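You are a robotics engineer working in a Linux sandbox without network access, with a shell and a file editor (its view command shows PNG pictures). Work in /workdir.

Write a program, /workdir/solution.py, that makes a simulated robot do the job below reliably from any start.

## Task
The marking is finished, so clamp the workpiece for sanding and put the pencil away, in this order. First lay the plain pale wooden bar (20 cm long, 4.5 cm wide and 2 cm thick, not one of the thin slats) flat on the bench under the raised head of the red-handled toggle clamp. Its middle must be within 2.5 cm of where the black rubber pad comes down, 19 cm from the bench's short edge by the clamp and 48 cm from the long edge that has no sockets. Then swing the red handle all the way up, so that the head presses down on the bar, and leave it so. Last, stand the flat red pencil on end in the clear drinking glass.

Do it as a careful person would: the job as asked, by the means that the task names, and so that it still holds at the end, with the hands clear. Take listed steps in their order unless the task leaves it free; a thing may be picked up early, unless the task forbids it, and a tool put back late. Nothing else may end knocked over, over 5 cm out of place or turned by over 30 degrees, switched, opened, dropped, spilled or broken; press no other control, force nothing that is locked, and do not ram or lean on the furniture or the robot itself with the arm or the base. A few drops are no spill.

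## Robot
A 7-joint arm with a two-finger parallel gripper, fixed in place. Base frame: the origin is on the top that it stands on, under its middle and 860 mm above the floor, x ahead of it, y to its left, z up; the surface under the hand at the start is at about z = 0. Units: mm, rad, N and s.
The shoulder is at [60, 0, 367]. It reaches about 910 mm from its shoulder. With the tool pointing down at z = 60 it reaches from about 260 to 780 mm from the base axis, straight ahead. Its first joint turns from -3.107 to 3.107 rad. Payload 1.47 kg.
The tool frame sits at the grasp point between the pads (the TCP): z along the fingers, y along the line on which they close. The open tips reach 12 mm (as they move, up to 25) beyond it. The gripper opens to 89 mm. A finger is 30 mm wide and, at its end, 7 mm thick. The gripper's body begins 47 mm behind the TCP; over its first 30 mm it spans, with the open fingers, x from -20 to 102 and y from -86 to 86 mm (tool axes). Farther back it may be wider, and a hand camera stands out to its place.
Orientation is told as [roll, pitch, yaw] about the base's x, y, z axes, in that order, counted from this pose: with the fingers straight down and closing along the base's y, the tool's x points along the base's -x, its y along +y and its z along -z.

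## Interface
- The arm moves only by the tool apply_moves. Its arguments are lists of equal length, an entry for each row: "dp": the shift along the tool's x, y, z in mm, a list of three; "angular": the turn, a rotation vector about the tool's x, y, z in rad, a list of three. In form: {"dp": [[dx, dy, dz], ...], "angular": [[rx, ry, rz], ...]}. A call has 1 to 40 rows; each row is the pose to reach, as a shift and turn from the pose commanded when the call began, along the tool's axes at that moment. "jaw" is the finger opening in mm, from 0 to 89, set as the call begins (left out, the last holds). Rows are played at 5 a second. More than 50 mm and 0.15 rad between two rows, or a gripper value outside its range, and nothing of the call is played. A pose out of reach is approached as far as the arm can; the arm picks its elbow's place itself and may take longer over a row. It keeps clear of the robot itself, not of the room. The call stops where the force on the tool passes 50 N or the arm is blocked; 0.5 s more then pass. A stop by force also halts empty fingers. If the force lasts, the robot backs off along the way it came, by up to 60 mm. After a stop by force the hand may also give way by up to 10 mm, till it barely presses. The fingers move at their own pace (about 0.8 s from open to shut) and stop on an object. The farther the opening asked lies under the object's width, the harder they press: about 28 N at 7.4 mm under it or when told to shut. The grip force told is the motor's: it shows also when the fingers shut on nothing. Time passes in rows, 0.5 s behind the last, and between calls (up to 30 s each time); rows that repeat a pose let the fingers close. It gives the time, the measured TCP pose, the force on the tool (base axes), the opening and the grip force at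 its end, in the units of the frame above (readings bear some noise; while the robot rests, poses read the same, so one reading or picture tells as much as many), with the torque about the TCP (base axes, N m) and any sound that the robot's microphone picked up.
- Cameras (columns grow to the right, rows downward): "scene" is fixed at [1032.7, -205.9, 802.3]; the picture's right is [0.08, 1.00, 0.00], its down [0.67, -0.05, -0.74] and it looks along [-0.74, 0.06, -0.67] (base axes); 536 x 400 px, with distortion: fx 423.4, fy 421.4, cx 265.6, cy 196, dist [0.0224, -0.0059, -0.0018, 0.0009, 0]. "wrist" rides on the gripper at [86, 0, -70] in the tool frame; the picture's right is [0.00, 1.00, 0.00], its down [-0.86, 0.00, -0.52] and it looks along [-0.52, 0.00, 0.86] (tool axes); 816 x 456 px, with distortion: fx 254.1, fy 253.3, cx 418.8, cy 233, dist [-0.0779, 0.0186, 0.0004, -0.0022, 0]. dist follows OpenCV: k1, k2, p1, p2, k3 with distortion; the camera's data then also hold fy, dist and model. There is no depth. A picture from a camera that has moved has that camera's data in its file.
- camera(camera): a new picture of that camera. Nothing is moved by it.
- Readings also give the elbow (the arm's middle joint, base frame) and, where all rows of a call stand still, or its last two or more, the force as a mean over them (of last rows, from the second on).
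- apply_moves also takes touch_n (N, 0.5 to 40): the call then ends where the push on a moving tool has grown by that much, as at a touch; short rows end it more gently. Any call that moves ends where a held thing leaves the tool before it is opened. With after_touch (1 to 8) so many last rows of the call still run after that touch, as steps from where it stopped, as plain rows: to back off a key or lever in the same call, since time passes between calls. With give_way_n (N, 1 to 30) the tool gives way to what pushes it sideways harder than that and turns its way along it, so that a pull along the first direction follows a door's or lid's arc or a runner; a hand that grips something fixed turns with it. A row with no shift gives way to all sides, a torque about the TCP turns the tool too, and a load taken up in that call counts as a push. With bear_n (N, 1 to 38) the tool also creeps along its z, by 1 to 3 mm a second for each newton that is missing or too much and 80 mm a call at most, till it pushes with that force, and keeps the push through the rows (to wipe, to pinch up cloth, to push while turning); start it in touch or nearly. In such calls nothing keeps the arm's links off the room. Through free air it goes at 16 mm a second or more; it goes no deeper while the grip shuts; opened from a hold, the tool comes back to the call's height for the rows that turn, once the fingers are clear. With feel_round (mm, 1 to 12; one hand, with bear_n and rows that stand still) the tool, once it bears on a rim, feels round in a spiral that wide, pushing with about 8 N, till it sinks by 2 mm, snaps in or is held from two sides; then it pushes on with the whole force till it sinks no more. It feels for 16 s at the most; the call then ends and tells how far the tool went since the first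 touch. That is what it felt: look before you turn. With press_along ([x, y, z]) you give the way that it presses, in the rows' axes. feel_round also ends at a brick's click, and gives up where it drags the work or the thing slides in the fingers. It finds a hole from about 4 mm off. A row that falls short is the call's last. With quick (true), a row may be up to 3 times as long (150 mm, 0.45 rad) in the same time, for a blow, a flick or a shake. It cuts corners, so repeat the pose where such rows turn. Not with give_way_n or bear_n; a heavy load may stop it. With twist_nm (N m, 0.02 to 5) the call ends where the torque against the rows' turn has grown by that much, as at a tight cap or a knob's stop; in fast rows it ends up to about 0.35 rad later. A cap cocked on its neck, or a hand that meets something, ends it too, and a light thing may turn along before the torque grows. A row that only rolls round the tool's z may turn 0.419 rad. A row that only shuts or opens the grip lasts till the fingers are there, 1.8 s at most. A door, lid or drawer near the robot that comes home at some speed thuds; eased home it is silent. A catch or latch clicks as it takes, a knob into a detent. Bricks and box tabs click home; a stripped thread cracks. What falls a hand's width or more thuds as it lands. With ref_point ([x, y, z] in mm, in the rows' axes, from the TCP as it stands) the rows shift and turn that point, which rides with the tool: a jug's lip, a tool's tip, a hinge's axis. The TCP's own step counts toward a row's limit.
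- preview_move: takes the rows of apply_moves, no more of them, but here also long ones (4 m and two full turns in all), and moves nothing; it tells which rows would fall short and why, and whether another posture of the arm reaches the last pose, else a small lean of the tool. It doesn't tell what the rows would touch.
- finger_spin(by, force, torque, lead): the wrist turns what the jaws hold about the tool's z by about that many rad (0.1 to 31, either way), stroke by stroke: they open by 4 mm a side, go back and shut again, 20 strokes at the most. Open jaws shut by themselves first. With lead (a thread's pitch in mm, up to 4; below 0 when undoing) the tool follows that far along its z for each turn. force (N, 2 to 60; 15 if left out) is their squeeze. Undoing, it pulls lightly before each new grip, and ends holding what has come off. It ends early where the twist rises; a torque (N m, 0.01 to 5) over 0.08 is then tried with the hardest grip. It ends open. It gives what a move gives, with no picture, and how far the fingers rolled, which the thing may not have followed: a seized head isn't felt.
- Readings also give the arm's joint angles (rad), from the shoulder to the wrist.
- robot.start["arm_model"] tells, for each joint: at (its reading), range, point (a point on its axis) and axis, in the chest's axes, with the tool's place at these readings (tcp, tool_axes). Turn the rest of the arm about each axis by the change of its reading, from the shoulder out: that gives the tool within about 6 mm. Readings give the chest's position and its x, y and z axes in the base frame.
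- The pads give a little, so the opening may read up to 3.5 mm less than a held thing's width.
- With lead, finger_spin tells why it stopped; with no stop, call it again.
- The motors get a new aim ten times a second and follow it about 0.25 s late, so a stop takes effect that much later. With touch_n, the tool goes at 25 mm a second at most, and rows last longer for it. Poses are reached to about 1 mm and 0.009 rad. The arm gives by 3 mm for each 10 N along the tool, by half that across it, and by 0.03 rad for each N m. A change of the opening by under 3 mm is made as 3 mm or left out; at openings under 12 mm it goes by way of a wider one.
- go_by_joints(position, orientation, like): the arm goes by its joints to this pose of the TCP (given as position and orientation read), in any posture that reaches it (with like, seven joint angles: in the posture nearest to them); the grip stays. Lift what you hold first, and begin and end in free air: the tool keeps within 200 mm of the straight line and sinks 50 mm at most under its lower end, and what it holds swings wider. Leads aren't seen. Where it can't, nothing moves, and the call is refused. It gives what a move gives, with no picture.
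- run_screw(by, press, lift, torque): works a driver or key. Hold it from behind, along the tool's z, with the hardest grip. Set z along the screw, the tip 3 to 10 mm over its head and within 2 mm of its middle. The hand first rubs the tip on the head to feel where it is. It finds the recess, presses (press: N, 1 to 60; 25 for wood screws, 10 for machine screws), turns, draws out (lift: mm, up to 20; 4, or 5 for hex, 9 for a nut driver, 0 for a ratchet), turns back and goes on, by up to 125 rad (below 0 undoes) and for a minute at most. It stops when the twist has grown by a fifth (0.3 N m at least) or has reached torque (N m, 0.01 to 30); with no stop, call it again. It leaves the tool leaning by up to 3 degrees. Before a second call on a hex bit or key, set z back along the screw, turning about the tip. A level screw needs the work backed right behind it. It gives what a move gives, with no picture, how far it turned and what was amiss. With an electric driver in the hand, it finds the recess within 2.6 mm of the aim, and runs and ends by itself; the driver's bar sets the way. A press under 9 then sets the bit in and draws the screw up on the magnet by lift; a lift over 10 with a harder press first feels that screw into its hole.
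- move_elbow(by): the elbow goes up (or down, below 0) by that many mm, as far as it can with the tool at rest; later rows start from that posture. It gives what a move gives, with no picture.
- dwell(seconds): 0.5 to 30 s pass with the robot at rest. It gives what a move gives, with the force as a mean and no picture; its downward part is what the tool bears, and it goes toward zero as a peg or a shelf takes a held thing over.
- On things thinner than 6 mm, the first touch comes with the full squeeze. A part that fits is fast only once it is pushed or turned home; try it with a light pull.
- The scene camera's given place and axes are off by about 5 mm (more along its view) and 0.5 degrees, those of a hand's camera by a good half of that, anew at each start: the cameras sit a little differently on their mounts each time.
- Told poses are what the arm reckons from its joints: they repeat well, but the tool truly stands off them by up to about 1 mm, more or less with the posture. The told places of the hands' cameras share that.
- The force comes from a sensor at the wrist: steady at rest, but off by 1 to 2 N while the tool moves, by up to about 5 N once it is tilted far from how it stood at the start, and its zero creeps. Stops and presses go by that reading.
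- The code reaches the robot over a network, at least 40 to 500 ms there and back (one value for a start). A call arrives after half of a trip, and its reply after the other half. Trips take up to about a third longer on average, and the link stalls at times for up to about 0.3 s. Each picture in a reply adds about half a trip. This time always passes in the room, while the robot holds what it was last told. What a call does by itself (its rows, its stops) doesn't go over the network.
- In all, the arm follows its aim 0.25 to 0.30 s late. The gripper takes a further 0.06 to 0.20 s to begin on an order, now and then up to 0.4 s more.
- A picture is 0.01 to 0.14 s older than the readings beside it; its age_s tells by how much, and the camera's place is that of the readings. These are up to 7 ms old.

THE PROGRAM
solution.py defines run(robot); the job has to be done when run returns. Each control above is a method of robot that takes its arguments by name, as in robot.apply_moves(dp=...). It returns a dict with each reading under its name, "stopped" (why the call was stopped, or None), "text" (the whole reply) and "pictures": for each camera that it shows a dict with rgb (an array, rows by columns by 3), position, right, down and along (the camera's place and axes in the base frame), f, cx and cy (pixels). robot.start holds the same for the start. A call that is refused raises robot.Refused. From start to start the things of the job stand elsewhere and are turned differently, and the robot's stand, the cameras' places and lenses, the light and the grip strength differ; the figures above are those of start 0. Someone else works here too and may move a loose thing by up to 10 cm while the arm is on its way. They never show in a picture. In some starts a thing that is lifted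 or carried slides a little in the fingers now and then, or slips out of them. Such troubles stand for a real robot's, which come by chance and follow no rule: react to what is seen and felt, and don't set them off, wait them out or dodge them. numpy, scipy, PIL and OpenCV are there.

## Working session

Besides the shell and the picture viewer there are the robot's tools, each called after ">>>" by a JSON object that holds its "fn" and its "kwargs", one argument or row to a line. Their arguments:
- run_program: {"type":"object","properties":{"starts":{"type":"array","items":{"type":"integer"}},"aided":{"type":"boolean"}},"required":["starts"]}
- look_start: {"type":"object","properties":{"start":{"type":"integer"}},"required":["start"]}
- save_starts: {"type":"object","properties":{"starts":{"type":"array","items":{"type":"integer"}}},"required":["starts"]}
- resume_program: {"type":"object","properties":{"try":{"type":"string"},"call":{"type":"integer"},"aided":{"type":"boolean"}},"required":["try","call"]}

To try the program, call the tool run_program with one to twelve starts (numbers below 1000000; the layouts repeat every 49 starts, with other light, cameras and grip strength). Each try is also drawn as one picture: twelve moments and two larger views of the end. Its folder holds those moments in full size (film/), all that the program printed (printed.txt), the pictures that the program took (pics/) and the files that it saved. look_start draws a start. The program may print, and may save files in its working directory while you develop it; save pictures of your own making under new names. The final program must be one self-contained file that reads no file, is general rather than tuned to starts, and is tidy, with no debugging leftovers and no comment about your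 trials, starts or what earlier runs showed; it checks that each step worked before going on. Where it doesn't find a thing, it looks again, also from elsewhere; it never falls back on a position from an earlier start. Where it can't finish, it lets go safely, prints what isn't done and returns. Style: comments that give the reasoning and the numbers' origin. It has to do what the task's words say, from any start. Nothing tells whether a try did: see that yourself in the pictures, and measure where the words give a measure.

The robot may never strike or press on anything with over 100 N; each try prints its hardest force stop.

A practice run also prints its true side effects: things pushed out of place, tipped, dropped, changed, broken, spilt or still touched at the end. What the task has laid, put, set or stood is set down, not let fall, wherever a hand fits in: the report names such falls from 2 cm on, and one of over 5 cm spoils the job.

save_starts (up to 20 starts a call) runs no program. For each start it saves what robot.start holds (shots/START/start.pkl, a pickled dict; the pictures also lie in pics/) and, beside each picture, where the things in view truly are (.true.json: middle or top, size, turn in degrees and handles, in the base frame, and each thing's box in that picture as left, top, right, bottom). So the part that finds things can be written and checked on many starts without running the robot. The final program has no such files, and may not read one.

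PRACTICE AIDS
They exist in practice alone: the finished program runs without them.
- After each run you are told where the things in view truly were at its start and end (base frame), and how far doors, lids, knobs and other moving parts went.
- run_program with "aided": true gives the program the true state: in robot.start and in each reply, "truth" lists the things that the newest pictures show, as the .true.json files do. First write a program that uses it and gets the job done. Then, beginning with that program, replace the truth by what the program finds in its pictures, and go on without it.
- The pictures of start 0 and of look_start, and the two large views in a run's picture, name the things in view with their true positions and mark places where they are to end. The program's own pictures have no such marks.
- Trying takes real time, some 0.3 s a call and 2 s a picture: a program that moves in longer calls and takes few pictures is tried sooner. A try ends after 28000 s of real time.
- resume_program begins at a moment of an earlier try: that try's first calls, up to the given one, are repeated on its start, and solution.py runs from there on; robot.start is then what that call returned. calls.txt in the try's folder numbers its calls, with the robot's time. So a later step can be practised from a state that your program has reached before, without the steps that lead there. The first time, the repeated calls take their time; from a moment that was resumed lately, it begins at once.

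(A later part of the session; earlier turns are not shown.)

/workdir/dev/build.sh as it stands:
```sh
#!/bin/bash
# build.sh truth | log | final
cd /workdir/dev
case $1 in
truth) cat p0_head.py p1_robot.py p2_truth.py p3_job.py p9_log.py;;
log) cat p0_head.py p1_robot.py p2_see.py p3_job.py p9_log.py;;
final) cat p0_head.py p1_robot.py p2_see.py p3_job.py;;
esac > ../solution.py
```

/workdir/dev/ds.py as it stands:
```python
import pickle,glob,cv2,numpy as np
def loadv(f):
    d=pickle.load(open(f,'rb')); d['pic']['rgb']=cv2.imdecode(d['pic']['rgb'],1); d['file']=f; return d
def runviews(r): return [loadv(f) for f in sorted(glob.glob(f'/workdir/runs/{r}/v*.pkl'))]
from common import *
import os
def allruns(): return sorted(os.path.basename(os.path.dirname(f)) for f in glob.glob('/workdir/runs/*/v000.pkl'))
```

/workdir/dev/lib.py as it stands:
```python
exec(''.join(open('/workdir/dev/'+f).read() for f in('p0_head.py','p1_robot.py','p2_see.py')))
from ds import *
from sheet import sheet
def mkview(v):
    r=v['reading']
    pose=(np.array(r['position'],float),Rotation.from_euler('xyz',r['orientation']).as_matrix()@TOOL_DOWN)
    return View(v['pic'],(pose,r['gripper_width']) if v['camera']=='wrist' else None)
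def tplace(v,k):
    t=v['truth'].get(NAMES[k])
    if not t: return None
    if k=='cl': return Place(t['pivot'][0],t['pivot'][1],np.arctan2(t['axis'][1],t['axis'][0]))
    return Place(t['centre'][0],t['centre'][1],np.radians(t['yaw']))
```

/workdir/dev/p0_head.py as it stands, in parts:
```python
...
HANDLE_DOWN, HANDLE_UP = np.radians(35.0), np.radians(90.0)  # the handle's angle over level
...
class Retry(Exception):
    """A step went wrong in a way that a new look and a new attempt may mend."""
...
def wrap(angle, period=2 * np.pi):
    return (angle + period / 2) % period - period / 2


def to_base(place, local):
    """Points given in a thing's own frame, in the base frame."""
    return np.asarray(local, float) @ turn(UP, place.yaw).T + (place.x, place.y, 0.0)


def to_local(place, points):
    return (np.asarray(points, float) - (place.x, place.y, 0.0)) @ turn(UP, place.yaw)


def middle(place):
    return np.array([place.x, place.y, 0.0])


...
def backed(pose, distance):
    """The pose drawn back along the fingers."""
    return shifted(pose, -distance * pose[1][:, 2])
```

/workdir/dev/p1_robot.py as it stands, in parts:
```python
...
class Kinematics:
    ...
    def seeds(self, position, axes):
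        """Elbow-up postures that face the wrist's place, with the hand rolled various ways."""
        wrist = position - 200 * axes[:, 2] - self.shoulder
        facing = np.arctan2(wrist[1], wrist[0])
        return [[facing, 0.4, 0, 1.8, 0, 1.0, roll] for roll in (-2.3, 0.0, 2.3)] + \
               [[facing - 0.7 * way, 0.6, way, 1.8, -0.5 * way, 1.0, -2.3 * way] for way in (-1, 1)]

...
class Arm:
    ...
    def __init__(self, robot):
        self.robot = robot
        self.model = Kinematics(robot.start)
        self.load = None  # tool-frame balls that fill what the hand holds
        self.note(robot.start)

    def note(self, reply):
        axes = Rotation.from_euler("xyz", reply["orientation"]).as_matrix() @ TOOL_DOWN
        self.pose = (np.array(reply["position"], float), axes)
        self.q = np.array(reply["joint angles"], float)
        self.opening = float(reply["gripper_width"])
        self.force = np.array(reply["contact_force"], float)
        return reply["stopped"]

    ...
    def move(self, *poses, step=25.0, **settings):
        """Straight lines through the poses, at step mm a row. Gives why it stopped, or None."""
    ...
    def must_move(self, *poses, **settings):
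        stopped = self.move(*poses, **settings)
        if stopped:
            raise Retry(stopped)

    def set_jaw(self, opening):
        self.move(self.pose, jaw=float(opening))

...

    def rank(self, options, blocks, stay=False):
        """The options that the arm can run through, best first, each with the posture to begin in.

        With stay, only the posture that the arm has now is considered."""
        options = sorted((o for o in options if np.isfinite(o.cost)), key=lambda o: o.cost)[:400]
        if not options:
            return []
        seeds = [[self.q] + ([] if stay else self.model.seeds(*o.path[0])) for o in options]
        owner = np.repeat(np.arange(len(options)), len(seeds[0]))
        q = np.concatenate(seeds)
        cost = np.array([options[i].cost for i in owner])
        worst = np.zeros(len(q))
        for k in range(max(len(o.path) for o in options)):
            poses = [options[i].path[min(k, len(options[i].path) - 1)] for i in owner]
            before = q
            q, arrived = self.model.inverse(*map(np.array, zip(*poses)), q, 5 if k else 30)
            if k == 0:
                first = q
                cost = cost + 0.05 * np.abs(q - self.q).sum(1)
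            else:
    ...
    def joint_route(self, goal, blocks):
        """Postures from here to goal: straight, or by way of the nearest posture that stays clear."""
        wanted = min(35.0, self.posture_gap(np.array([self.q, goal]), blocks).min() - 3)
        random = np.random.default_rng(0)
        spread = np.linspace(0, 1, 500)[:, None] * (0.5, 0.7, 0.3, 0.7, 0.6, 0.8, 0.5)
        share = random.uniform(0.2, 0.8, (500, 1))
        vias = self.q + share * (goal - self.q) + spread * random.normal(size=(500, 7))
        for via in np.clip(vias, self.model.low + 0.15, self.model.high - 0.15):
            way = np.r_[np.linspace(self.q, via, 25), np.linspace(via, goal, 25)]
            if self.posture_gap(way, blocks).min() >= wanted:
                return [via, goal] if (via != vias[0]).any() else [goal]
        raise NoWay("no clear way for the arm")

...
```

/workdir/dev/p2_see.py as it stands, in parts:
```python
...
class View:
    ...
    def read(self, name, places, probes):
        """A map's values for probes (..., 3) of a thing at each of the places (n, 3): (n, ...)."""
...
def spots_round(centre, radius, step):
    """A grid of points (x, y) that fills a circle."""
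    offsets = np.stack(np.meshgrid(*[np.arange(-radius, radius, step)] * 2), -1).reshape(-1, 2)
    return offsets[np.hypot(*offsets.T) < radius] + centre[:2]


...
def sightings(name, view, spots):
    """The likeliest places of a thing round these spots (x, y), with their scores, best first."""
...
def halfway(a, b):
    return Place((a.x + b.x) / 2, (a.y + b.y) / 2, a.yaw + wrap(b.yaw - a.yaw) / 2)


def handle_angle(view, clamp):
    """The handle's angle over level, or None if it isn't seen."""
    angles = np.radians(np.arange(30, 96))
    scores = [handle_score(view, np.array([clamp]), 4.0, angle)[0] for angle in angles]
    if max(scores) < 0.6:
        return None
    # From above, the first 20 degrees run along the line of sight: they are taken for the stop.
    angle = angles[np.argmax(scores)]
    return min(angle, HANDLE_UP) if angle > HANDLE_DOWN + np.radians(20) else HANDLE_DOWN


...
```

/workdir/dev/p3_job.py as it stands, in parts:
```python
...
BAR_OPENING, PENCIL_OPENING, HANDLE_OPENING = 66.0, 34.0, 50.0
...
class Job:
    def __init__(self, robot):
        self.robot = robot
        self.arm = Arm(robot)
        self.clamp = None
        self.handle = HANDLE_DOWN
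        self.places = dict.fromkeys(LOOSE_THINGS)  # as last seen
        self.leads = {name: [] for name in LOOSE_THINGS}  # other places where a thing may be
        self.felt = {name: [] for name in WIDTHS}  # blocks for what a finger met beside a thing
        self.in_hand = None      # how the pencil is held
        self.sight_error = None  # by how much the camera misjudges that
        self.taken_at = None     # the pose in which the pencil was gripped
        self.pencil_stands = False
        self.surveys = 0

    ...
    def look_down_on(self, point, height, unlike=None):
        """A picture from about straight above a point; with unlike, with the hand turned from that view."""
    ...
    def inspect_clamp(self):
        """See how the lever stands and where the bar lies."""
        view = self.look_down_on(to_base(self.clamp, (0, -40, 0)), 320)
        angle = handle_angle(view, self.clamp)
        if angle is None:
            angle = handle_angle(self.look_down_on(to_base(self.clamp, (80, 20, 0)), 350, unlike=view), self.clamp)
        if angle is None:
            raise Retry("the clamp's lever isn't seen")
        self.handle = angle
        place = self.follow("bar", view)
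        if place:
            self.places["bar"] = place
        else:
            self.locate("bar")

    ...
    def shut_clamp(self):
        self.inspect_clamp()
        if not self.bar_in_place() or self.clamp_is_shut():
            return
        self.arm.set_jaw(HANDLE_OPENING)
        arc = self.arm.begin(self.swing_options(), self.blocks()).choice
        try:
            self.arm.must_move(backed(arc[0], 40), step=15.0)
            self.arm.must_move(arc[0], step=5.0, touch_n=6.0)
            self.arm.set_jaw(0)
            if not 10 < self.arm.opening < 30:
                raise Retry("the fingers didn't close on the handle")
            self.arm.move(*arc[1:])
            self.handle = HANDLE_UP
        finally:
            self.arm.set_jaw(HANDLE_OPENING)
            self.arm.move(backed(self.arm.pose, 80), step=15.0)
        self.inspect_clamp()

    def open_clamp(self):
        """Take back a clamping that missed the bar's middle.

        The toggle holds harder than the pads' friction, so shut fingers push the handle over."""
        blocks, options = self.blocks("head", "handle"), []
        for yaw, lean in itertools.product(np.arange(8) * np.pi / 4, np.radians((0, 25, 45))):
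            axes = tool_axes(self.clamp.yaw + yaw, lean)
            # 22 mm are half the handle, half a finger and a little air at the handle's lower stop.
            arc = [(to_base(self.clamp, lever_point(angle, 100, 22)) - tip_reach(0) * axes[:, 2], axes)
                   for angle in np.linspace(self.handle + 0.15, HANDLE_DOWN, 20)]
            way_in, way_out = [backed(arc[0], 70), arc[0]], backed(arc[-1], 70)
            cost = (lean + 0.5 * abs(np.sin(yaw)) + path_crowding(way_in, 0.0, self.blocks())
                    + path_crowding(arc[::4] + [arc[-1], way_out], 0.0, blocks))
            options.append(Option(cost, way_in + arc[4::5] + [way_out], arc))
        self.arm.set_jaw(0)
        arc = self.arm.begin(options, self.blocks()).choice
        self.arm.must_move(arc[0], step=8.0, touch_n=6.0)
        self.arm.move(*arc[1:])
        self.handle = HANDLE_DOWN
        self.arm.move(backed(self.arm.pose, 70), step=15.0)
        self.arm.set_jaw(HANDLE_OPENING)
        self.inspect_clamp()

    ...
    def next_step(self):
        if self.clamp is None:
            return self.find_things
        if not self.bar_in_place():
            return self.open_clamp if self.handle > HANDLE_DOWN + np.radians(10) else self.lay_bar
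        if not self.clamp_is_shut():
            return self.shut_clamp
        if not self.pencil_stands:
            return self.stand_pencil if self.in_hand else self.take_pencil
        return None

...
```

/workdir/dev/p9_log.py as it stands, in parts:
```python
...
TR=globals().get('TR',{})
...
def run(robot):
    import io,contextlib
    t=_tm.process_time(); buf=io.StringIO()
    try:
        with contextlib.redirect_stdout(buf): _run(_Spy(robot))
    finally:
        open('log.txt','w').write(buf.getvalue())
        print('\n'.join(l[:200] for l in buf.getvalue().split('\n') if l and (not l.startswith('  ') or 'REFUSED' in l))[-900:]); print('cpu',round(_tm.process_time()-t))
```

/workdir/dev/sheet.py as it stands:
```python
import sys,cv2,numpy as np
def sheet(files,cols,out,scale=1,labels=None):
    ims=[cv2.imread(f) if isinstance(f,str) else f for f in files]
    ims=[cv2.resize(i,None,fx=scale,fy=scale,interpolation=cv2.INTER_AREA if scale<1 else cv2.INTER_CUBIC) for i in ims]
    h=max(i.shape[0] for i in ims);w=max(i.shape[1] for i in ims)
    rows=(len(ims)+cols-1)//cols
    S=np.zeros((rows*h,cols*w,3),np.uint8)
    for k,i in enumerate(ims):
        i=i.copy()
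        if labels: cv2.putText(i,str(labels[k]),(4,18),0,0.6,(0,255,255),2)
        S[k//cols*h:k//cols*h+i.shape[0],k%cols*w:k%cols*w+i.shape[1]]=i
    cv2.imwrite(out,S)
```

```bash
cd /workdir/runs; grep -n "shut_clamp" 013_start2/log.txt | head -24 | cut -c1-190; echo; grep -n "shut_clamp" 013_start9/log.txt | head -30 | cut -c1-190; cd ../dev; cat > t_dbg.py <<'E'
from lib import *
import sys
for r in sys.argv[1:]:
    V=runviews(r); ps=[]
    for i,v in enumerate(V):
        if 'measure_clamp' in v['stack']:
            cl=tplace(v,'cl'); f=sightings('clamp',mkview(v),spots_round(middle(cl),60.,6.)); p=f[0][1]; ps.append(p)
            print(r,i,round(f[0][0],2),to_local(cl,middle(p)).round(1),np.degrees(wrap(p.yaw-cl.yaw)).round(1))
        if 'inspect_clamp' in v['stack']:
            c=halfway(*ps[-2:]); a=handle_angle(mkview(v),c); print(r,i,'handle',a and round(np.degrees(a)),v['truth'][NAMES['cl']]['now']+35,to_local(cl,mkview(v).position).round())
E
OMP_NUM_THREADS=1 python3 t_dbg.py 013_start2 013_start9 013_start0 013_start5
```

```text
95:  #99 shut_clamp/inspect_clamp/look_down_on/begin/travel go_by t=128.4 p=[699.4, -315.2, 193.5] F=[-0.1, 0.1, 0.1] w=65.1 q=[-0.4, 1.0, -0.1, 1.0, 0.0, 1.1, 2.0]  
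96:  #100 shut_clamp/inspect_clamp/look_down_on/begin/travel go_by t=130.5 p=[727.5, -287.7, 229.8] F=[0.2, 0.1, 0.1] w=65.1 q=[-0.3, 0.9, -0.1, 1.1, -0.1, 1.0, 0.7]  
97:  #101 shut_clamp/inspect_clamp/look_down_on/look PIC v017 wrist
98:  #102 shut_clamp/set_jaw apply t=131.8 p=[727.3, -288.0, 229.8] F=[0.3, 0.2, 0.0] w=50.3 q=[-0.3, 0.9, -0.1, 1.1, -0.1, 1.0, 0.8]  
99:  #103 shut_clamp/begin/travel go_by t=134.5 p=[729.9, -380.9, 182.9] F=[0.1, 0.3, -0.1] w=50.3 q=[-0.1, 1.0, -0.6, 1.4, -0.5, 0.2, 1.6]  
100:  #105 shut_clamp apply t=135.8 p=[743.9, -408.1, 156.8] F=[0.0, 0.3, 0.1] w=50.3 q=[-0.2, 1.1, -0.5, 1.2, -0.5, 0.3, 1.6]  
101:  #106 shut_clamp apply t=138.0 p=[756.1, -434.8, 130.1] F=[-0.2, 0.2, 0.1] w=50.3 q=[-0.3, 1.3, -0.5, 1.0, -0.5, 0.3, 1.5]  
102:  #107 shut_clamp/set_jaw apply t=139.4 p=[756.4, -435.2, 129.9] F=[0.0, 0.2, 0.2] w=0.0 q=[-0.3, 1.3, -0.5, 1.0, -0.4, 0.3, 1.5]  
103:  #108 shut_clamp/set_jaw apply t=140.8 p=[756.4, -435.2, 129.9] F=[0.0, 0.0, 0.0] w=49.9 q=[-0.3, 1.3, -0.5, 1.0, -0.4, 0.3, 1.5]  
104:  #109 shut_clamp apply t=142.5 p=[729.6, -381.7, 182.8] F=[0.1, 0.1, 0.0] w=49.9 q=[-0.1, 1.0, -0.6, 1.4, -0.5, 0.2, 1.6]  
105:shut_clamp: the fingers didn't close on the handle
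106:  #110 shut_clamp/inspect_clamp/look_down_on/begin/travel go_by t=144.5 p=[727.4, -287.6, 230.2] F=[-0.1, 0.3, -0.2] w=49.9 q=[-0.3, 0.9, -0.1, 1.1, -0.1, 1.0, 0.7]  
107:  #111 shut_clamp/inspect_clamp/look_down_on/look PIC v018 wrist
108:  #112 shut_clamp/set_jaw apply t=145.5 p=[727.5, -287.9, 230.1] F=[0.3, -0.3, -0.1] w=49.9 q=[-0.3, 0.9, -0.1, 1.1, -0.1, 1.0, 0.8]  
109:  #113 shut_clamp/begin/travel go_by t=148.2 p=[730.3, -376.2, 182.6] F=[0.1, 0.1, 0.0] w=49.9 q=[-0.0, 1.0, -0.6, 1.4, -0.6, 0.2, 1.6]  
110:  #115 shut_clamp apply t=149.4 p=[743.2, -403.7, 157.5] F=[0.2, 0.4, 0.2] w=49.9 q=[-0.1, 1.1, -0.6, 1.3, -0.5, 0.2, 1.6]  
111:  #116 shut_clamp apply t=151.8 p=[756.9, -431.9, 132.2] F=[-0.4, 0.4, -0.1] w=49.9 q=[-0.2, 1.3, -0.5, 1.0, -0.5, 0.3, 1.5]  
112:  #117 shut_clamp/set_jaw apply t=153.2 p=[756.9, -431.8, 132.1] F=[-0.1, 0.4, 0.0] w=0.0 q=[-0.2, 1.3, -0.5, 1.0, -0.5, 0.3, 1.5]  
113:  #118 shut_clamp/set_jaw apply t=154.6 p=[757.0, -431.8, 132.0] F=[-0.1, 0.2, 0.1] w=49.5 q=[-0.2, 1.3, -0.5, 1.0, -0.5, 0.3, 1.5]  
114:  #119 shut_clamp apply t=156.3 p=[730.8, -376.0, 183.1] F=[0.2, 0.3, 0.4] w=49.5 q=[0.0, 1.0, -0.7, 1.4, -0.5, 0.2, 1.6]  
115:shut_clamp: the fingers didn't close on the handle
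116:  #120 shut_clamp/inspect_clamp/look_down_on/begin/travel go_by t=158.4 p=[727.3, -287.8, 230.3] F=[0.0, -0.1, -0.2] w=49.5 q=[-0.3, 0.9, -0.0, 1.1, -0.2, 1.0, 0.8]  
117:  #121 shut_clamp/inspect_clamp/look_down_on/look PIC v019 wrist
118:  #122 shut_clamp/set_jaw apply t=159.4 p=[727.7, -287.7, 230.4] F=[-0.1, 0.3, 0.2] w=49.5 q=[-0.3, 0.9, -0.0, 1.1, -0.2, 1.0, 0.8]  

61:  #64 shut_clamp/inspect_clamp/look_down_on/begin/travel go_by t=107.9 p=[315.8, -228.5, 168.8] F=[0.0, -0.7, 0.1] w=65.3 q=[-0.8, -0.1, 0.1, 2.7, -0.1, 0.6, 0.7]  
62:  #65 shut_clamp/inspect_clamp/look_down_on/begin/travel go_by t=110.5 p=[282.5, -179.6, 230.0] F=[-0.2, -0.3, 0.1] w=65.3 q=[-0.6, -0.4, 0.1, 2.7, -0.2, 1.0, 2.2]  
63:  #66 shut_clamp/inspect_clamp/look_down_on/look PIC v017 wrist
64:  #67 shut_clamp/set_jaw apply t=112.0 p=[282.5, -179.7, 229.9] F=[-0.3, -0.5, 0.2] w=50.3 q=[-0.6, -0.4, 0.1, 2.7, -0.2, 1.0, 2.2]  
65:  #68 shut_clamp/begin/travel go_by t=114.3 p=[180.2, -258.0, 206.6] F=[0.2, -0.3, -0.1] w=50.3 q=[-0.6, -0.5, -0.3, 2.9, -0.7, 0.8, 2.0]  
66:  #70 shut_clamp apply t=115.8 p=[171.6, -268.7, 170.1] F=[-0.2, -0.3, 0.1] w=50.3 q=[-0.7, -0.3, -0.4, 2.9, -0.9, 0.7, 2.0]  
67:  #71 shut_clamp apply t=118.2 p=[160.4, -278.6, 132.4] F=[0.0, -0.9, 0.3] w=50.3 q=[-0.7, -0.1, -0.4, 2.9, -1.0, 0.5, 2.1]  
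68:  #72 shut_clamp/set_jaw apply t=119.7 p=[160.3, -278.5, 132.3] F=[0.0, -0.7, 0.3] w=0.0 q=[-0.7, -0.1, -0.4, 2.9, -1.0, 0.5, 2.1]  
69:  #73 shut_clamp/set_jaw apply t=121.2 p=[160.4, -278.5, 132.3] F=[0.0, -0.6, 0.3] w=50.0 q=[-0.7, -0.1, -0.4, 2.9, -1.0, 0.5, 2.1]  
70:  #74 shut_clamp apply t=123.1 p=[180.8, -257.6, 207.2] F=[-0.3, -0.7, 0.1] w=50.0 q=[-0.6, -0.5, -0.3, 2.9, -0.7, 0.8, 2.0]  
71:shut_clamp: the fingers didn't close on the handle
72:  #75 shut_clamp/inspect_clamp/look_down_on/begin/travel go_by t=124.7 p=[283.4, -180.1, 230.3] F=[0.0, -0.5, -0.1] w=50.0 q=[-0.5, -0.4, 0.0, 2.7, -0.3, 1.0, 2.3]  
73:  #76 shut_clamp/inspect_clamp/look_down_on/look PIC v018 wrist
74:  #77 shut_clamp/set_jaw apply t=126.0 p=[282.9, -180.1, 230.0] F=[0.2, -0.6, -0.2] w=50.0 q=[-0.5, -0.4, -0.0, 2.7, -0.3, 1.0, 2.3]  
75:  #78 shut_clamp/begin/travel go_by t=129.6 p=[247.7, -224.6, 213.6] F=[0.0, -0.4, 0.2] w=50.0 q=[-0.8, -0.4, 0.0, 2.7, -0.2, 0.9, 0.8]  
76:  #79 shut_clamp/begin/travel go_by t=132.1 p=[201.2, -266.3, 199.4] F=[-0.1, -0.8, 0.0] w=50.0 q=[-1.0, -0.3, -0.0, 2.8, -0.1, 0.7, -0.6]  
77:  #80 shut_clamp/begin/travel go_by t=134.5 p=[139.9, -298.9, 186.8] F=[-0.1, -0.7, 0.0] w=50.0 q=[-1.3, -0.3, -0.0, 2.8, -0.0, 0.6, -2.1]  
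78:  #82 shut_clamp apply t=136.0 p=[140.9, -299.3, 148.1] F=[0.1, -0.7, 0.0] w=50.0 q=[-1.3, -0.1, -0.0, 2.8, -0.0, 0.5, -2.1]  
79:  #83 shut_clamp apply t=138.4 p=[140.9, -298.8, 107.2] F=[-0.1, -0.5, 0.1] w=50.0 q=[-1.3, 0.0, -0.0, 2.8, 0.0, 0.3, -2.1]  
80:  #84 shut_clamp/set_jaw apply t=139.7 p=[140.4, -298.1, 107.2] F=[-2.1, 1.3, 2.0] w=18.0 q=[-1.3, 0.0, -0.0, 2.8, 0.0, 0.3, -2.1]  
81:  #85 shut_clamp apply t=143.6 p=[201.6, -237.0, 146.6] F=[-4.6, 0.5, -0.5] w=18.0 q=[-0.9, 0.1, 0.5, 2.7, -1.1, 1.1, -0.3]  
82:  #86 shut_clamp/set_jaw apply t=145.5 p=[201.6, -237.0, 146.6] F=[-0.2, -0.5, -0.1] w=49.6 q=[-0.9, 0.1, 0.5, 2.7, -1.1, 1.1, -0.3]  
83:  #87 shut_clamp apply t=147.4 p=[249.7, -189.5, 191.8] F=[-0.2, -0.8, 0.2] w=49.6 q=[-0.8, 0.0, 0.6, 2.6, -0.8, 1.3, -0.4]  
84:  #88 shut_clamp/inspect_clamp/look_down_on/begin/travel go_by t=149.7 p=[278.2, -272.1, 295.4] F=[-0.2, -0.4, 0.0] w=49.6 q=[-1.1, -0.3, 0.4, 2.5, -0.3, 1.1, -1.4]  
85:  #89 shut_clamp/inspect_clamp/look_down_on/begin/travel go_by t=151.7 p=[193.8, -268.4, 229.6] F=[0.1, -0.4, -0.1] w=49.6 q=[-1.2, -0.3, -0.1, 2.6, 0.2, 1.0, -2.4]  
86:  #90 shut_clamp/inspect_clamp/look_down_on/look PIC v019 wrist
013_start2 5 0.8 [0.9 5.1 0. ] -0.2
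013_start2 6 0.81 [-0.1  3.3  0. ] 0.0
013_start2 17 handle 56 35.0 [ -1. -35. 320.]
013_start2 18 handle 61 35.0 [ -1. -35. 320.]
013_start2 19 handle 56 35.0 [ -0. -36. 322.]
013_start2 20 handle 57 35.0 [ -0. -36. 321.]
013_start2 21 handle 58 35.0 [ -1. -36. 322.]
013_start2 22 handle 56 35.0 [ -0. -35. 321.]
013_start2 23 handle 57 35.0 [ -0. -36. 320.]
013_start2 24 handle 57 35.0 [  0. -35. 320.]
013_start9 5 0.83 [-0.6  6.1  0. ] 0.2
013_start9 6 0.84 [-1. -5.  0.] 0.2
013_start9 17 handle 56 35.0 [ -0. -39. 320.]
013_start9 18 handle 35 35.0 [ -1. -39. 320.]
013_start9 19 handle 90 89.1 [ -1. -42. 320.]
013_start0 5 0.86 [-3.4 -1.2  0. ] 0.2
013_start0 6 0.87 [3.8 1.3 0. ] 0.1
013_start0 12 handle 35 35.0 [  0. -40. 321.]
013_start0 13 handle 87 89.1 [ -0. -40. 320.]
013_start5 5 0.86 [-0.5 -3.9  0. ] 0.1
013_start5 6 0.86 [-1.6  3.   0. ] -0.1
013_start5 12 handle 35 35.0 [ -1. -40. 321.]
013_start5 13 handle 90 89.1 [ -2. -40. 320.]
```

```bash
cd /workdir/dev; cat > ed.py <<'E'
class F:
    def __init__(s,f): s.f='/workdir/dev/'+f; s.s=open(s.f).read()
    def rep(s,a,b):
        assert s.s.count(a)==1,(s.s.count(a),a)
        s.s=s.s.replace(a,b); return s
    def span(s,a,b,new):
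        i=s.s.index(a); j=s.s.index(b,i); s.s=s.s[:i]+new+s.s[j:]; return s
    def save(s): open(s.f,'w').write(s.s)
E
python3 - <<'E'
from ed import F
f=F('p2_see.py')
f.rep('''    # From above, the first 20 degrees run along the line of sight: they are taken for the stop.
''','''    # From above, the first 30 degrees of the swing run along the line of sight. They are taken for
    # the lower stop, since a grip made there is deep enough to catch the handle in all of them.
''').rep("HANDLE_DOWN + np.radians(20) else","HANDLE_DOWN + np.radians(33) else").save()
f=F('p3_job.py')
f.rep("to_base(self.clamp, (0, -40, 0)), 320)","to_base(self.clamp, (0, -25, 0)), 320)")
f.rep('''        angle = handle_angle(view, self.clamp)
        if angle is None:
            angle = handle_angle(self.look_down_on(to_base(self.clamp, (80, 20, 0)), 350, unlike=view), self.clamp)
        if angle is None:
            raise Retry("the clamp's lever isn't seen")
        self.handle = angle
''','''        if self.lever_touched:
            angle = handle_angle(view, self.clamp)
            if angle is None:
                raise Retry("the clamp's lever isn't seen")
            self.handle, self.lever_touched = angle, False
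''')
f.rep('''        self.handle = HANDLE_DOWN
        self.places =''','''        self.handle = HANDLE_DOWN
        self.lever_touched = False  # since its angle was last seen
        self.places =''')
f.rep('''        try:
            self.arm.must_move(backed(arc[0], 40), step=15.0)
''','''        self.lever_touched = True
        try:
            self.arm.must_move(backed(arc[0], 40), step=15.0)
''')
f.rep('''        self.arm.must_move(arc[0], step=8.0, touch_n=6.0)
''','''        self.lever_touched = True
        self.arm.must_move(arc[0], step=8.0, touch_n=6.0)
''')
f.rep('''            return self.find_things
''','''            return self.find_things
        if self.lever_touched:
            return self.inspect_clamp
''')
f.rep('''            self.arm.move(backed(self.arm.pose, 80), step=15.0)
        self.inspect_clamp()
''','''            self.arm.move(backed(self.arm.pose, 80), step=15.0)
''')
f.rep('''        self.arm.set_jaw(HANDLE_OPENING)
        self.inspect_clamp()
''','''        self.arm.set_jaw(HANDLE_OPENING)
''')
f.rep("if self.handle > HANDLE_DOWN + np.radians(10) else","if self.handle > HANDLE_DOWN else")
f.rep('''            try:
                step()
''','''            # What has failed twice is tried with other viewpoints and grips.
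            self.arm.variety = 2.0 if attempts[step] > 2 else 0.0
            try:
                step()
''').save()
f=F('p1_robot.py')
f.rep('''        self.note(robot.start)
''','''        self.variety = 0.0  # how much chance adds to the options' costs
        self.random = np.random.default_rng(0)
        self.note(robot.start)
''').rep('''        cost = np.array([options[i].cost for i in owner])
''','''        cost = np.array([o.cost + self.variety * self.random.random() for o in options])[owner]
''').rep('''        random = np.random.default_rng(0)
        spread''','''        spread''').rep("share = random.uniform","share = self.random.uniform").rep("spread * random.normal","spread * self.random.normal")
f.rep('''    def rank(self, options, blocks, stay=False):
        """The options that the arm can run through, best first, each with the posture to begin in.

        With stay, only the posture that the arm has now is considered."""''','''    def rank(self, options, blocks):
        """The options that the arm can run through, best first, each with the posture to begin in."""''').rep("[self.q] + ([] if stay else self.model.seeds(*o.path[0]))","[self.q] + self.model.seeds(*o.path[0])").save()
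f=F('p9_log.py')
f.rep("        open('log.txt','w')","        _pk.dump(TR,open('end.pkl','wb')); open('log.txt','w')").save()
E
./build.sh log; grep -n "stand_pencil\|take_pencil" ../runs/013_start5/log.txt | cut -c1-170
```

```text
58:  #61 take_pencil/measure_glass/locate/see_close/look_down_on/begin/travel go_by t=107.3 p=[552.1, -72.1, 257.9] F=[-0.3, 0.2, -0.3] w=49.7 q=[-0.2, 0.1, -0.0, 2.1, 0.
59:  #62 take_pencil/measure_glass/locate/see_close/look_down_on/begin/travel go_by t=108.9 p=[471.0, -489.9, 240.1] F=[-0.1, 0.5, -0.1] w=49.7 q=[-0.9, 0.5, -0.0, 1.6, 0
60:  #63 take_pencil/measure_glass/locate/see_close/look_down_on/look PIC v014 wrist
61:  #64 take_pencil/measure_glass/look_down_on/begin/travel go_by t=111.8 p=[521.4, -486.1, 235.5] F=[-0.2, 0.3, 0.1] w=49.7 q=[-0.8, 0.7, -0.1, 1.3, 0.1, 1.0, 0.2]  
62:  #65 take_pencil/measure_glass/look_down_on/begin/travel go_by t=114.1 p=[562.9, -483.6, 239.8] F=[-0.2, 0.5, 0.1] w=49.7 q=[-0.6, 0.9, -0.1, 1.0, -0.2, 1.2, 1.5]  
63:  #66 take_pencil/measure_glass/look_down_on/look PIC v015 wrist
64:  #67 take_pencil/locate/see_close/look_down_on/begin/travel go_by t=116.2 p=[526.4, -390.1, 244.8] F=[-0.1, 0.1, -0.1] w=49.7 q=[-0.5, 0.6, -0.1, 1.4, -0.1, 1.2, 2.0]
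65:  #68 take_pencil/locate/see_close/look_down_on/begin/travel go_by t=117.8 p=[464.1, -289.7, 240.1] F=[0.2, 0.2, 0.0] w=49.7 q=[-0.5, 0.3, -0.1, 1.8, -0.1, 1.2, 2.6]  
66:  #69 take_pencil/locate/see_close/look_down_on/look PIC v016 wrist
67:  #70 take_pencil/pick/begin/travel go_by t=121.5 p=[523.4, -212.8, 147.7] F=[-0.1, 0.1, 0.0] w=49.7 q=[-0.5, 0.3, 0.1, 2.3, 0.4, 0.3, 1.2]  
68:  #71 take_pencil/pick/begin/travel go_by t=123.9 p=[378.1, -250.9, 138.4] F=[-0.3, 0.6, -0.1] w=49.7 q=[-0.4, 0.3, 0.1, 2.8, 0.8, -0.6, -0.1]  
69:  #73 take_pencil/pick/set_jaw apply t=125.3 p=[378.6, -250.8, 138.4] F=[-0.3, 0.5, 0.0] w=33.5 q=[-0.4, 0.3, 0.1, 2.8, 0.8, -0.6, -0.1]  
70:  #74 take_pencil/pick apply t=126.2 p=[379.2, -251.1, 139.4] F=[-0.6, 0.4, 0.1] w=33.5 q=[-0.4, 0.3, 0.1, 2.8, 0.9, -0.6, -0.2]  
71:  #75 take_pencil/pick/look PIC v017 wrist
72:  #76 take_pencil/pick apply t=128.2 p=[376.9, -252.3, 72.9] F=[-0.4, 0.6, -0.1] w=33.5 q=[-0.6, 0.6, 0.2, 2.7, 0.6, -0.8, 0.0]  
73:  #77 take_pencil/pick/look PIC v018 wrist
74:  #78 take_pencil/pick apply t=129.6 p=[376.6, -253.2, 56.5] F=[0.2, 0.8, -0.1] w=33.5 q=[-0.6, 0.7, 0.2, 2.7, 0.6, -0.9, 0.0]  
75:  #79 take_pencil/pick/feel_down apply t=133.6 p=[377.2, -253.0, 28.9] F=[-0.3, 0.7, 0.1] w=33.5 q=[-0.6, 0.8, 0.2, 2.6, 0.5, -0.9, 0.1]  stopped in row 16: the force 
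76:  #80 take_pencil/pick apply t=134.4 p=[377.1, -252.8, 29.8] F=[-0.2, 0.5, 0.0] w=33.5 q=[-0.6, 0.8, 0.2, 2.6, 0.5, -0.9, 0.1]  
77:  #81 take_pencil/pick/set_jaw apply t=135.7 p=[377.1, -252.8, 29.9] F=[-0.3, 0.4, 0.2] w=14.0 q=[-0.6, 0.8, 0.2, 2.6, 0.5, -0.9, 0.1]  
78:  #82 take_pencil/pick/look PIC v019 wrist
79:  #83 take_pencil apply t=137.6 p=[377.4, -252.2, 49.6] F=[-0.3, 0.8, -0.4] w=14.0 q=[-0.6, 0.7, 0.2, 2.7, 0.6, -0.9, 0.1]  
80:  #84 take_pencil/look PIC v020 wrist
81:  #85 take_pencil apply t=139.8 p=[377.0, -252.5, 140.3] F=[0.0, 0.6, -0.3] w=14.0 q=[-0.5, 0.3, 0.1, 2.8, 0.8, -0.6, -0.1]  
82:  #86 stand_pencil/face_glass/begin/travel go_by_joints REFUSED it found no way there; nothing moved
83:  #87 stand_pencil/face_glass/begin/travel apply t=143.1 p=[504.9, -294.6, 147.7] F=[-0.1, 0.6, 0.3] w=14.0 q=[-0.2, 0.4, -0.3, 2.2, 1.2, 0.1, 0.2]  
84:  #88 stand_pencil/face_glass/begin/travel go_by t=145.1 p=[604.9, -349.5, 241.1] F=[-0.2, -0.2, -0.5] w=14.0 q=[-0.8, 0.5, 0.1, 1.8, 0.9, 0.6, 1.2]  
85:  #89 stand_pencil/face_glass/begin/travel go_by t=147.1 p=[597.3, -488.2, 269.2] F=[-0.4, -0.2, -0.4] w=14.0 q=[-0.9, 0.7, 0.1, 1.5, 1.1, 0.7, 1.4]  
86:  #91 stand_pencil/face_glass apply t=149.3 p=[595.4, -491.7, 239.9] F=[-0.2, 0.2, -0.1] w=14.0 q=[-0.9, 0.7, 0.1, 1.5, 1.2, 0.6, 1.4]  
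87:  #92 stand_pencil/face_glass/look PIC v021 wrist
88:  #93 stand_pencil/measure_glass/locate/see_close/look_down_on/begin/travel go_by t=151.3 p=[629.6, -442.6, 302.4] F=[0.0, 0.1, -0.5] w=14.0 q=[-0.8, 0.6, 0.0, 1.5, 0.
89:  #94 stand_pencil/measure_glass/locate/see_close/look_down_on/begin/travel go_by t=152.8 p=[584.4, -418.2, 256.4] F=[0.1, 0.5, 0.1] w=14.0 q=[-0.7, 0.6, 0.0, 1.5, 0.3
90:  #95 stand_pencil/measure_glass/locate/see_close/look_down_on/begin/travel go_by t=154.3 p=[533.6, -424.8, 239.8] F=[-0.4, 0.5, -0.2] w=14.0 q=[-0.7, 0.5, 0.0, 1.6, -
91:  #96 stand_pencil/measure_glass/locate/see_close/look_down_on/look PIC v022 wrist
92:  #97 stand_pencil/measure_glass/look_down_on/begin/travel go_by t=157.4 p=[476.7, -477.2, 234.2] F=[0.3, 0.5, -0.1] w=14.0 q=[-0.9, 0.6, 0.1, 1.5, -0.0, 1.0, -0.3]  
93:  #98 stand_pencil/measure_glass/look_down_on/begin/travel go_by t=159.8 p=[428.5, -520.6, 240.3] F=[-0.3, 0.2, -0.1] w=14.0 q=[-1.1, 0.7, 0.1, 1.4, 0.2, 1.1, -1.7]  
94:  #99 stand_pencil/measure_glass/look_down_on/look PIC v023 wrist
95:  #100 stand_pencil/face_glass/begin/travel go_by t=161.8 p=[413.3, -545.6, 248.0] F=[0.2, 0.5, -0.1] w=14.0 q=[-1.0, 0.7, 0.0, 1.4, -0.2, 1.1, -1.5]  
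96:  #101 stand_pencil/face_glass/begin/travel go_by t=163.6 p=[516.2, -550.8, 271.5] F=[-0.8, 0.9, 0.0] w=14.0 q=[-0.7, 0.7, 0.0, 1.4, -1.1, 0.9, -1.4]  
97:  #103 stand_pencil/face_glass apply t=165.2 p=[515.7, -551.4, 240.4] F=[-0.4, 1.1, 0.1] w=14.0 q=[-0.7, 0.7, 0.0, 1.4, -1.1, 0.9, -1.3]  
98:  #104 stand_pencil/face_glass/look PIC v024 wrist
99:  #105 stand_pencil apply t=168.1 p=[534.9, -482.8, 256.8] F=[-0.4, 0.9, -0.1] w=14.0 q=[-0.7, 0.6, 0.1, 1.5, -1.0, 1.0, -1.3]  
100:  #106 stand_pencil/look PIC v025 wrist
101:  #107 stand_pencil apply t=169.3 p=[533.3, -484.3, 256.8] F=[-0.5, 1.0, -0.1] w=14.0 q=[-0.7, 0.6, 0.1, 1.5, -1.0, 0.9, -1.3]  
102:  #108 stand_pencil/feel_down apply t=178.0 p=[533.3, -483.7, 178.1] F=[-0.4, 0.9, 0.0] w=14.0 q=[-0.6, 0.8, 0.0, 1.5, -1.1, 0.9, -1.2]  
103:  #109 stand_pencil/feel_down apply t=180.1 p=[533.2, -484.9, 164.0] F=[-0.4, 1.1, 0.0] w=14.0 q=[-0.6, 0.8, 0.0, 1.5, -1.1, 0.8, -1.2]  
104:  #110 stand_pencil apply t=182.0 p=[531.2, -494.7, 164.4] F=[-0.1, 1.2, 0.0] w=14.0 q=[-0.7, 0.8, 0.0, 1.5, -1.1, 0.9, -1.2]  
105:  #111 stand_pencil/feel_down apply t=186.5 p=[531.8, -495.3, 132.9] F=[-0.2, 0.7, 0.5] w=14.0 q=[-0.7, 0.9, 0.0, 1.5, -1.1, 0.8, -1.1]  stopped in row 19: the force 
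106:  #112 stand_pencil/set_jaw apply t=187.8 p=[531.2, -494.8, 132.8] F=[-0.4, 1.1, 0.1] w=34.1 q=[-0.7, 0.9, 0.0, 1.5, -1.1, 0.8, -1.1]  
107:  #113 stand_pencil apply t=190.3 p=[543.8, -447.0, 182.0] F=[-0.7, 1.0, -0.1] w=34.1 q=[-0.6, 0.7, 0.1, 1.6, -1.1, 0.9, -1.1]  
108:  #114 stand_pencil/look PIC v026 wrist
109:  #115 stand_pencil/look_down_on/begin/travel go_by t=192.5 p=[479.0, -471.1, 225.6] F=[0.2, 0.7, 0.1] w=34.1 q=[-0.8, 0.6, 0.0, 1.6, -0.4, 1.0, -1.1]  
110:  #116 stand_pencil/look_down_on/begin/travel go_by t=194.1 p=[468.1, -490.2, 310.2] F=[-0.2, 0.2, -0.5] w=34.1 q=[-1.0, 0.5, 0.0, 1.5, 0.2, 1.0, -1.1]  
111:  #117 stand_pencil/look_down_on/look PIC v027 wrist
```

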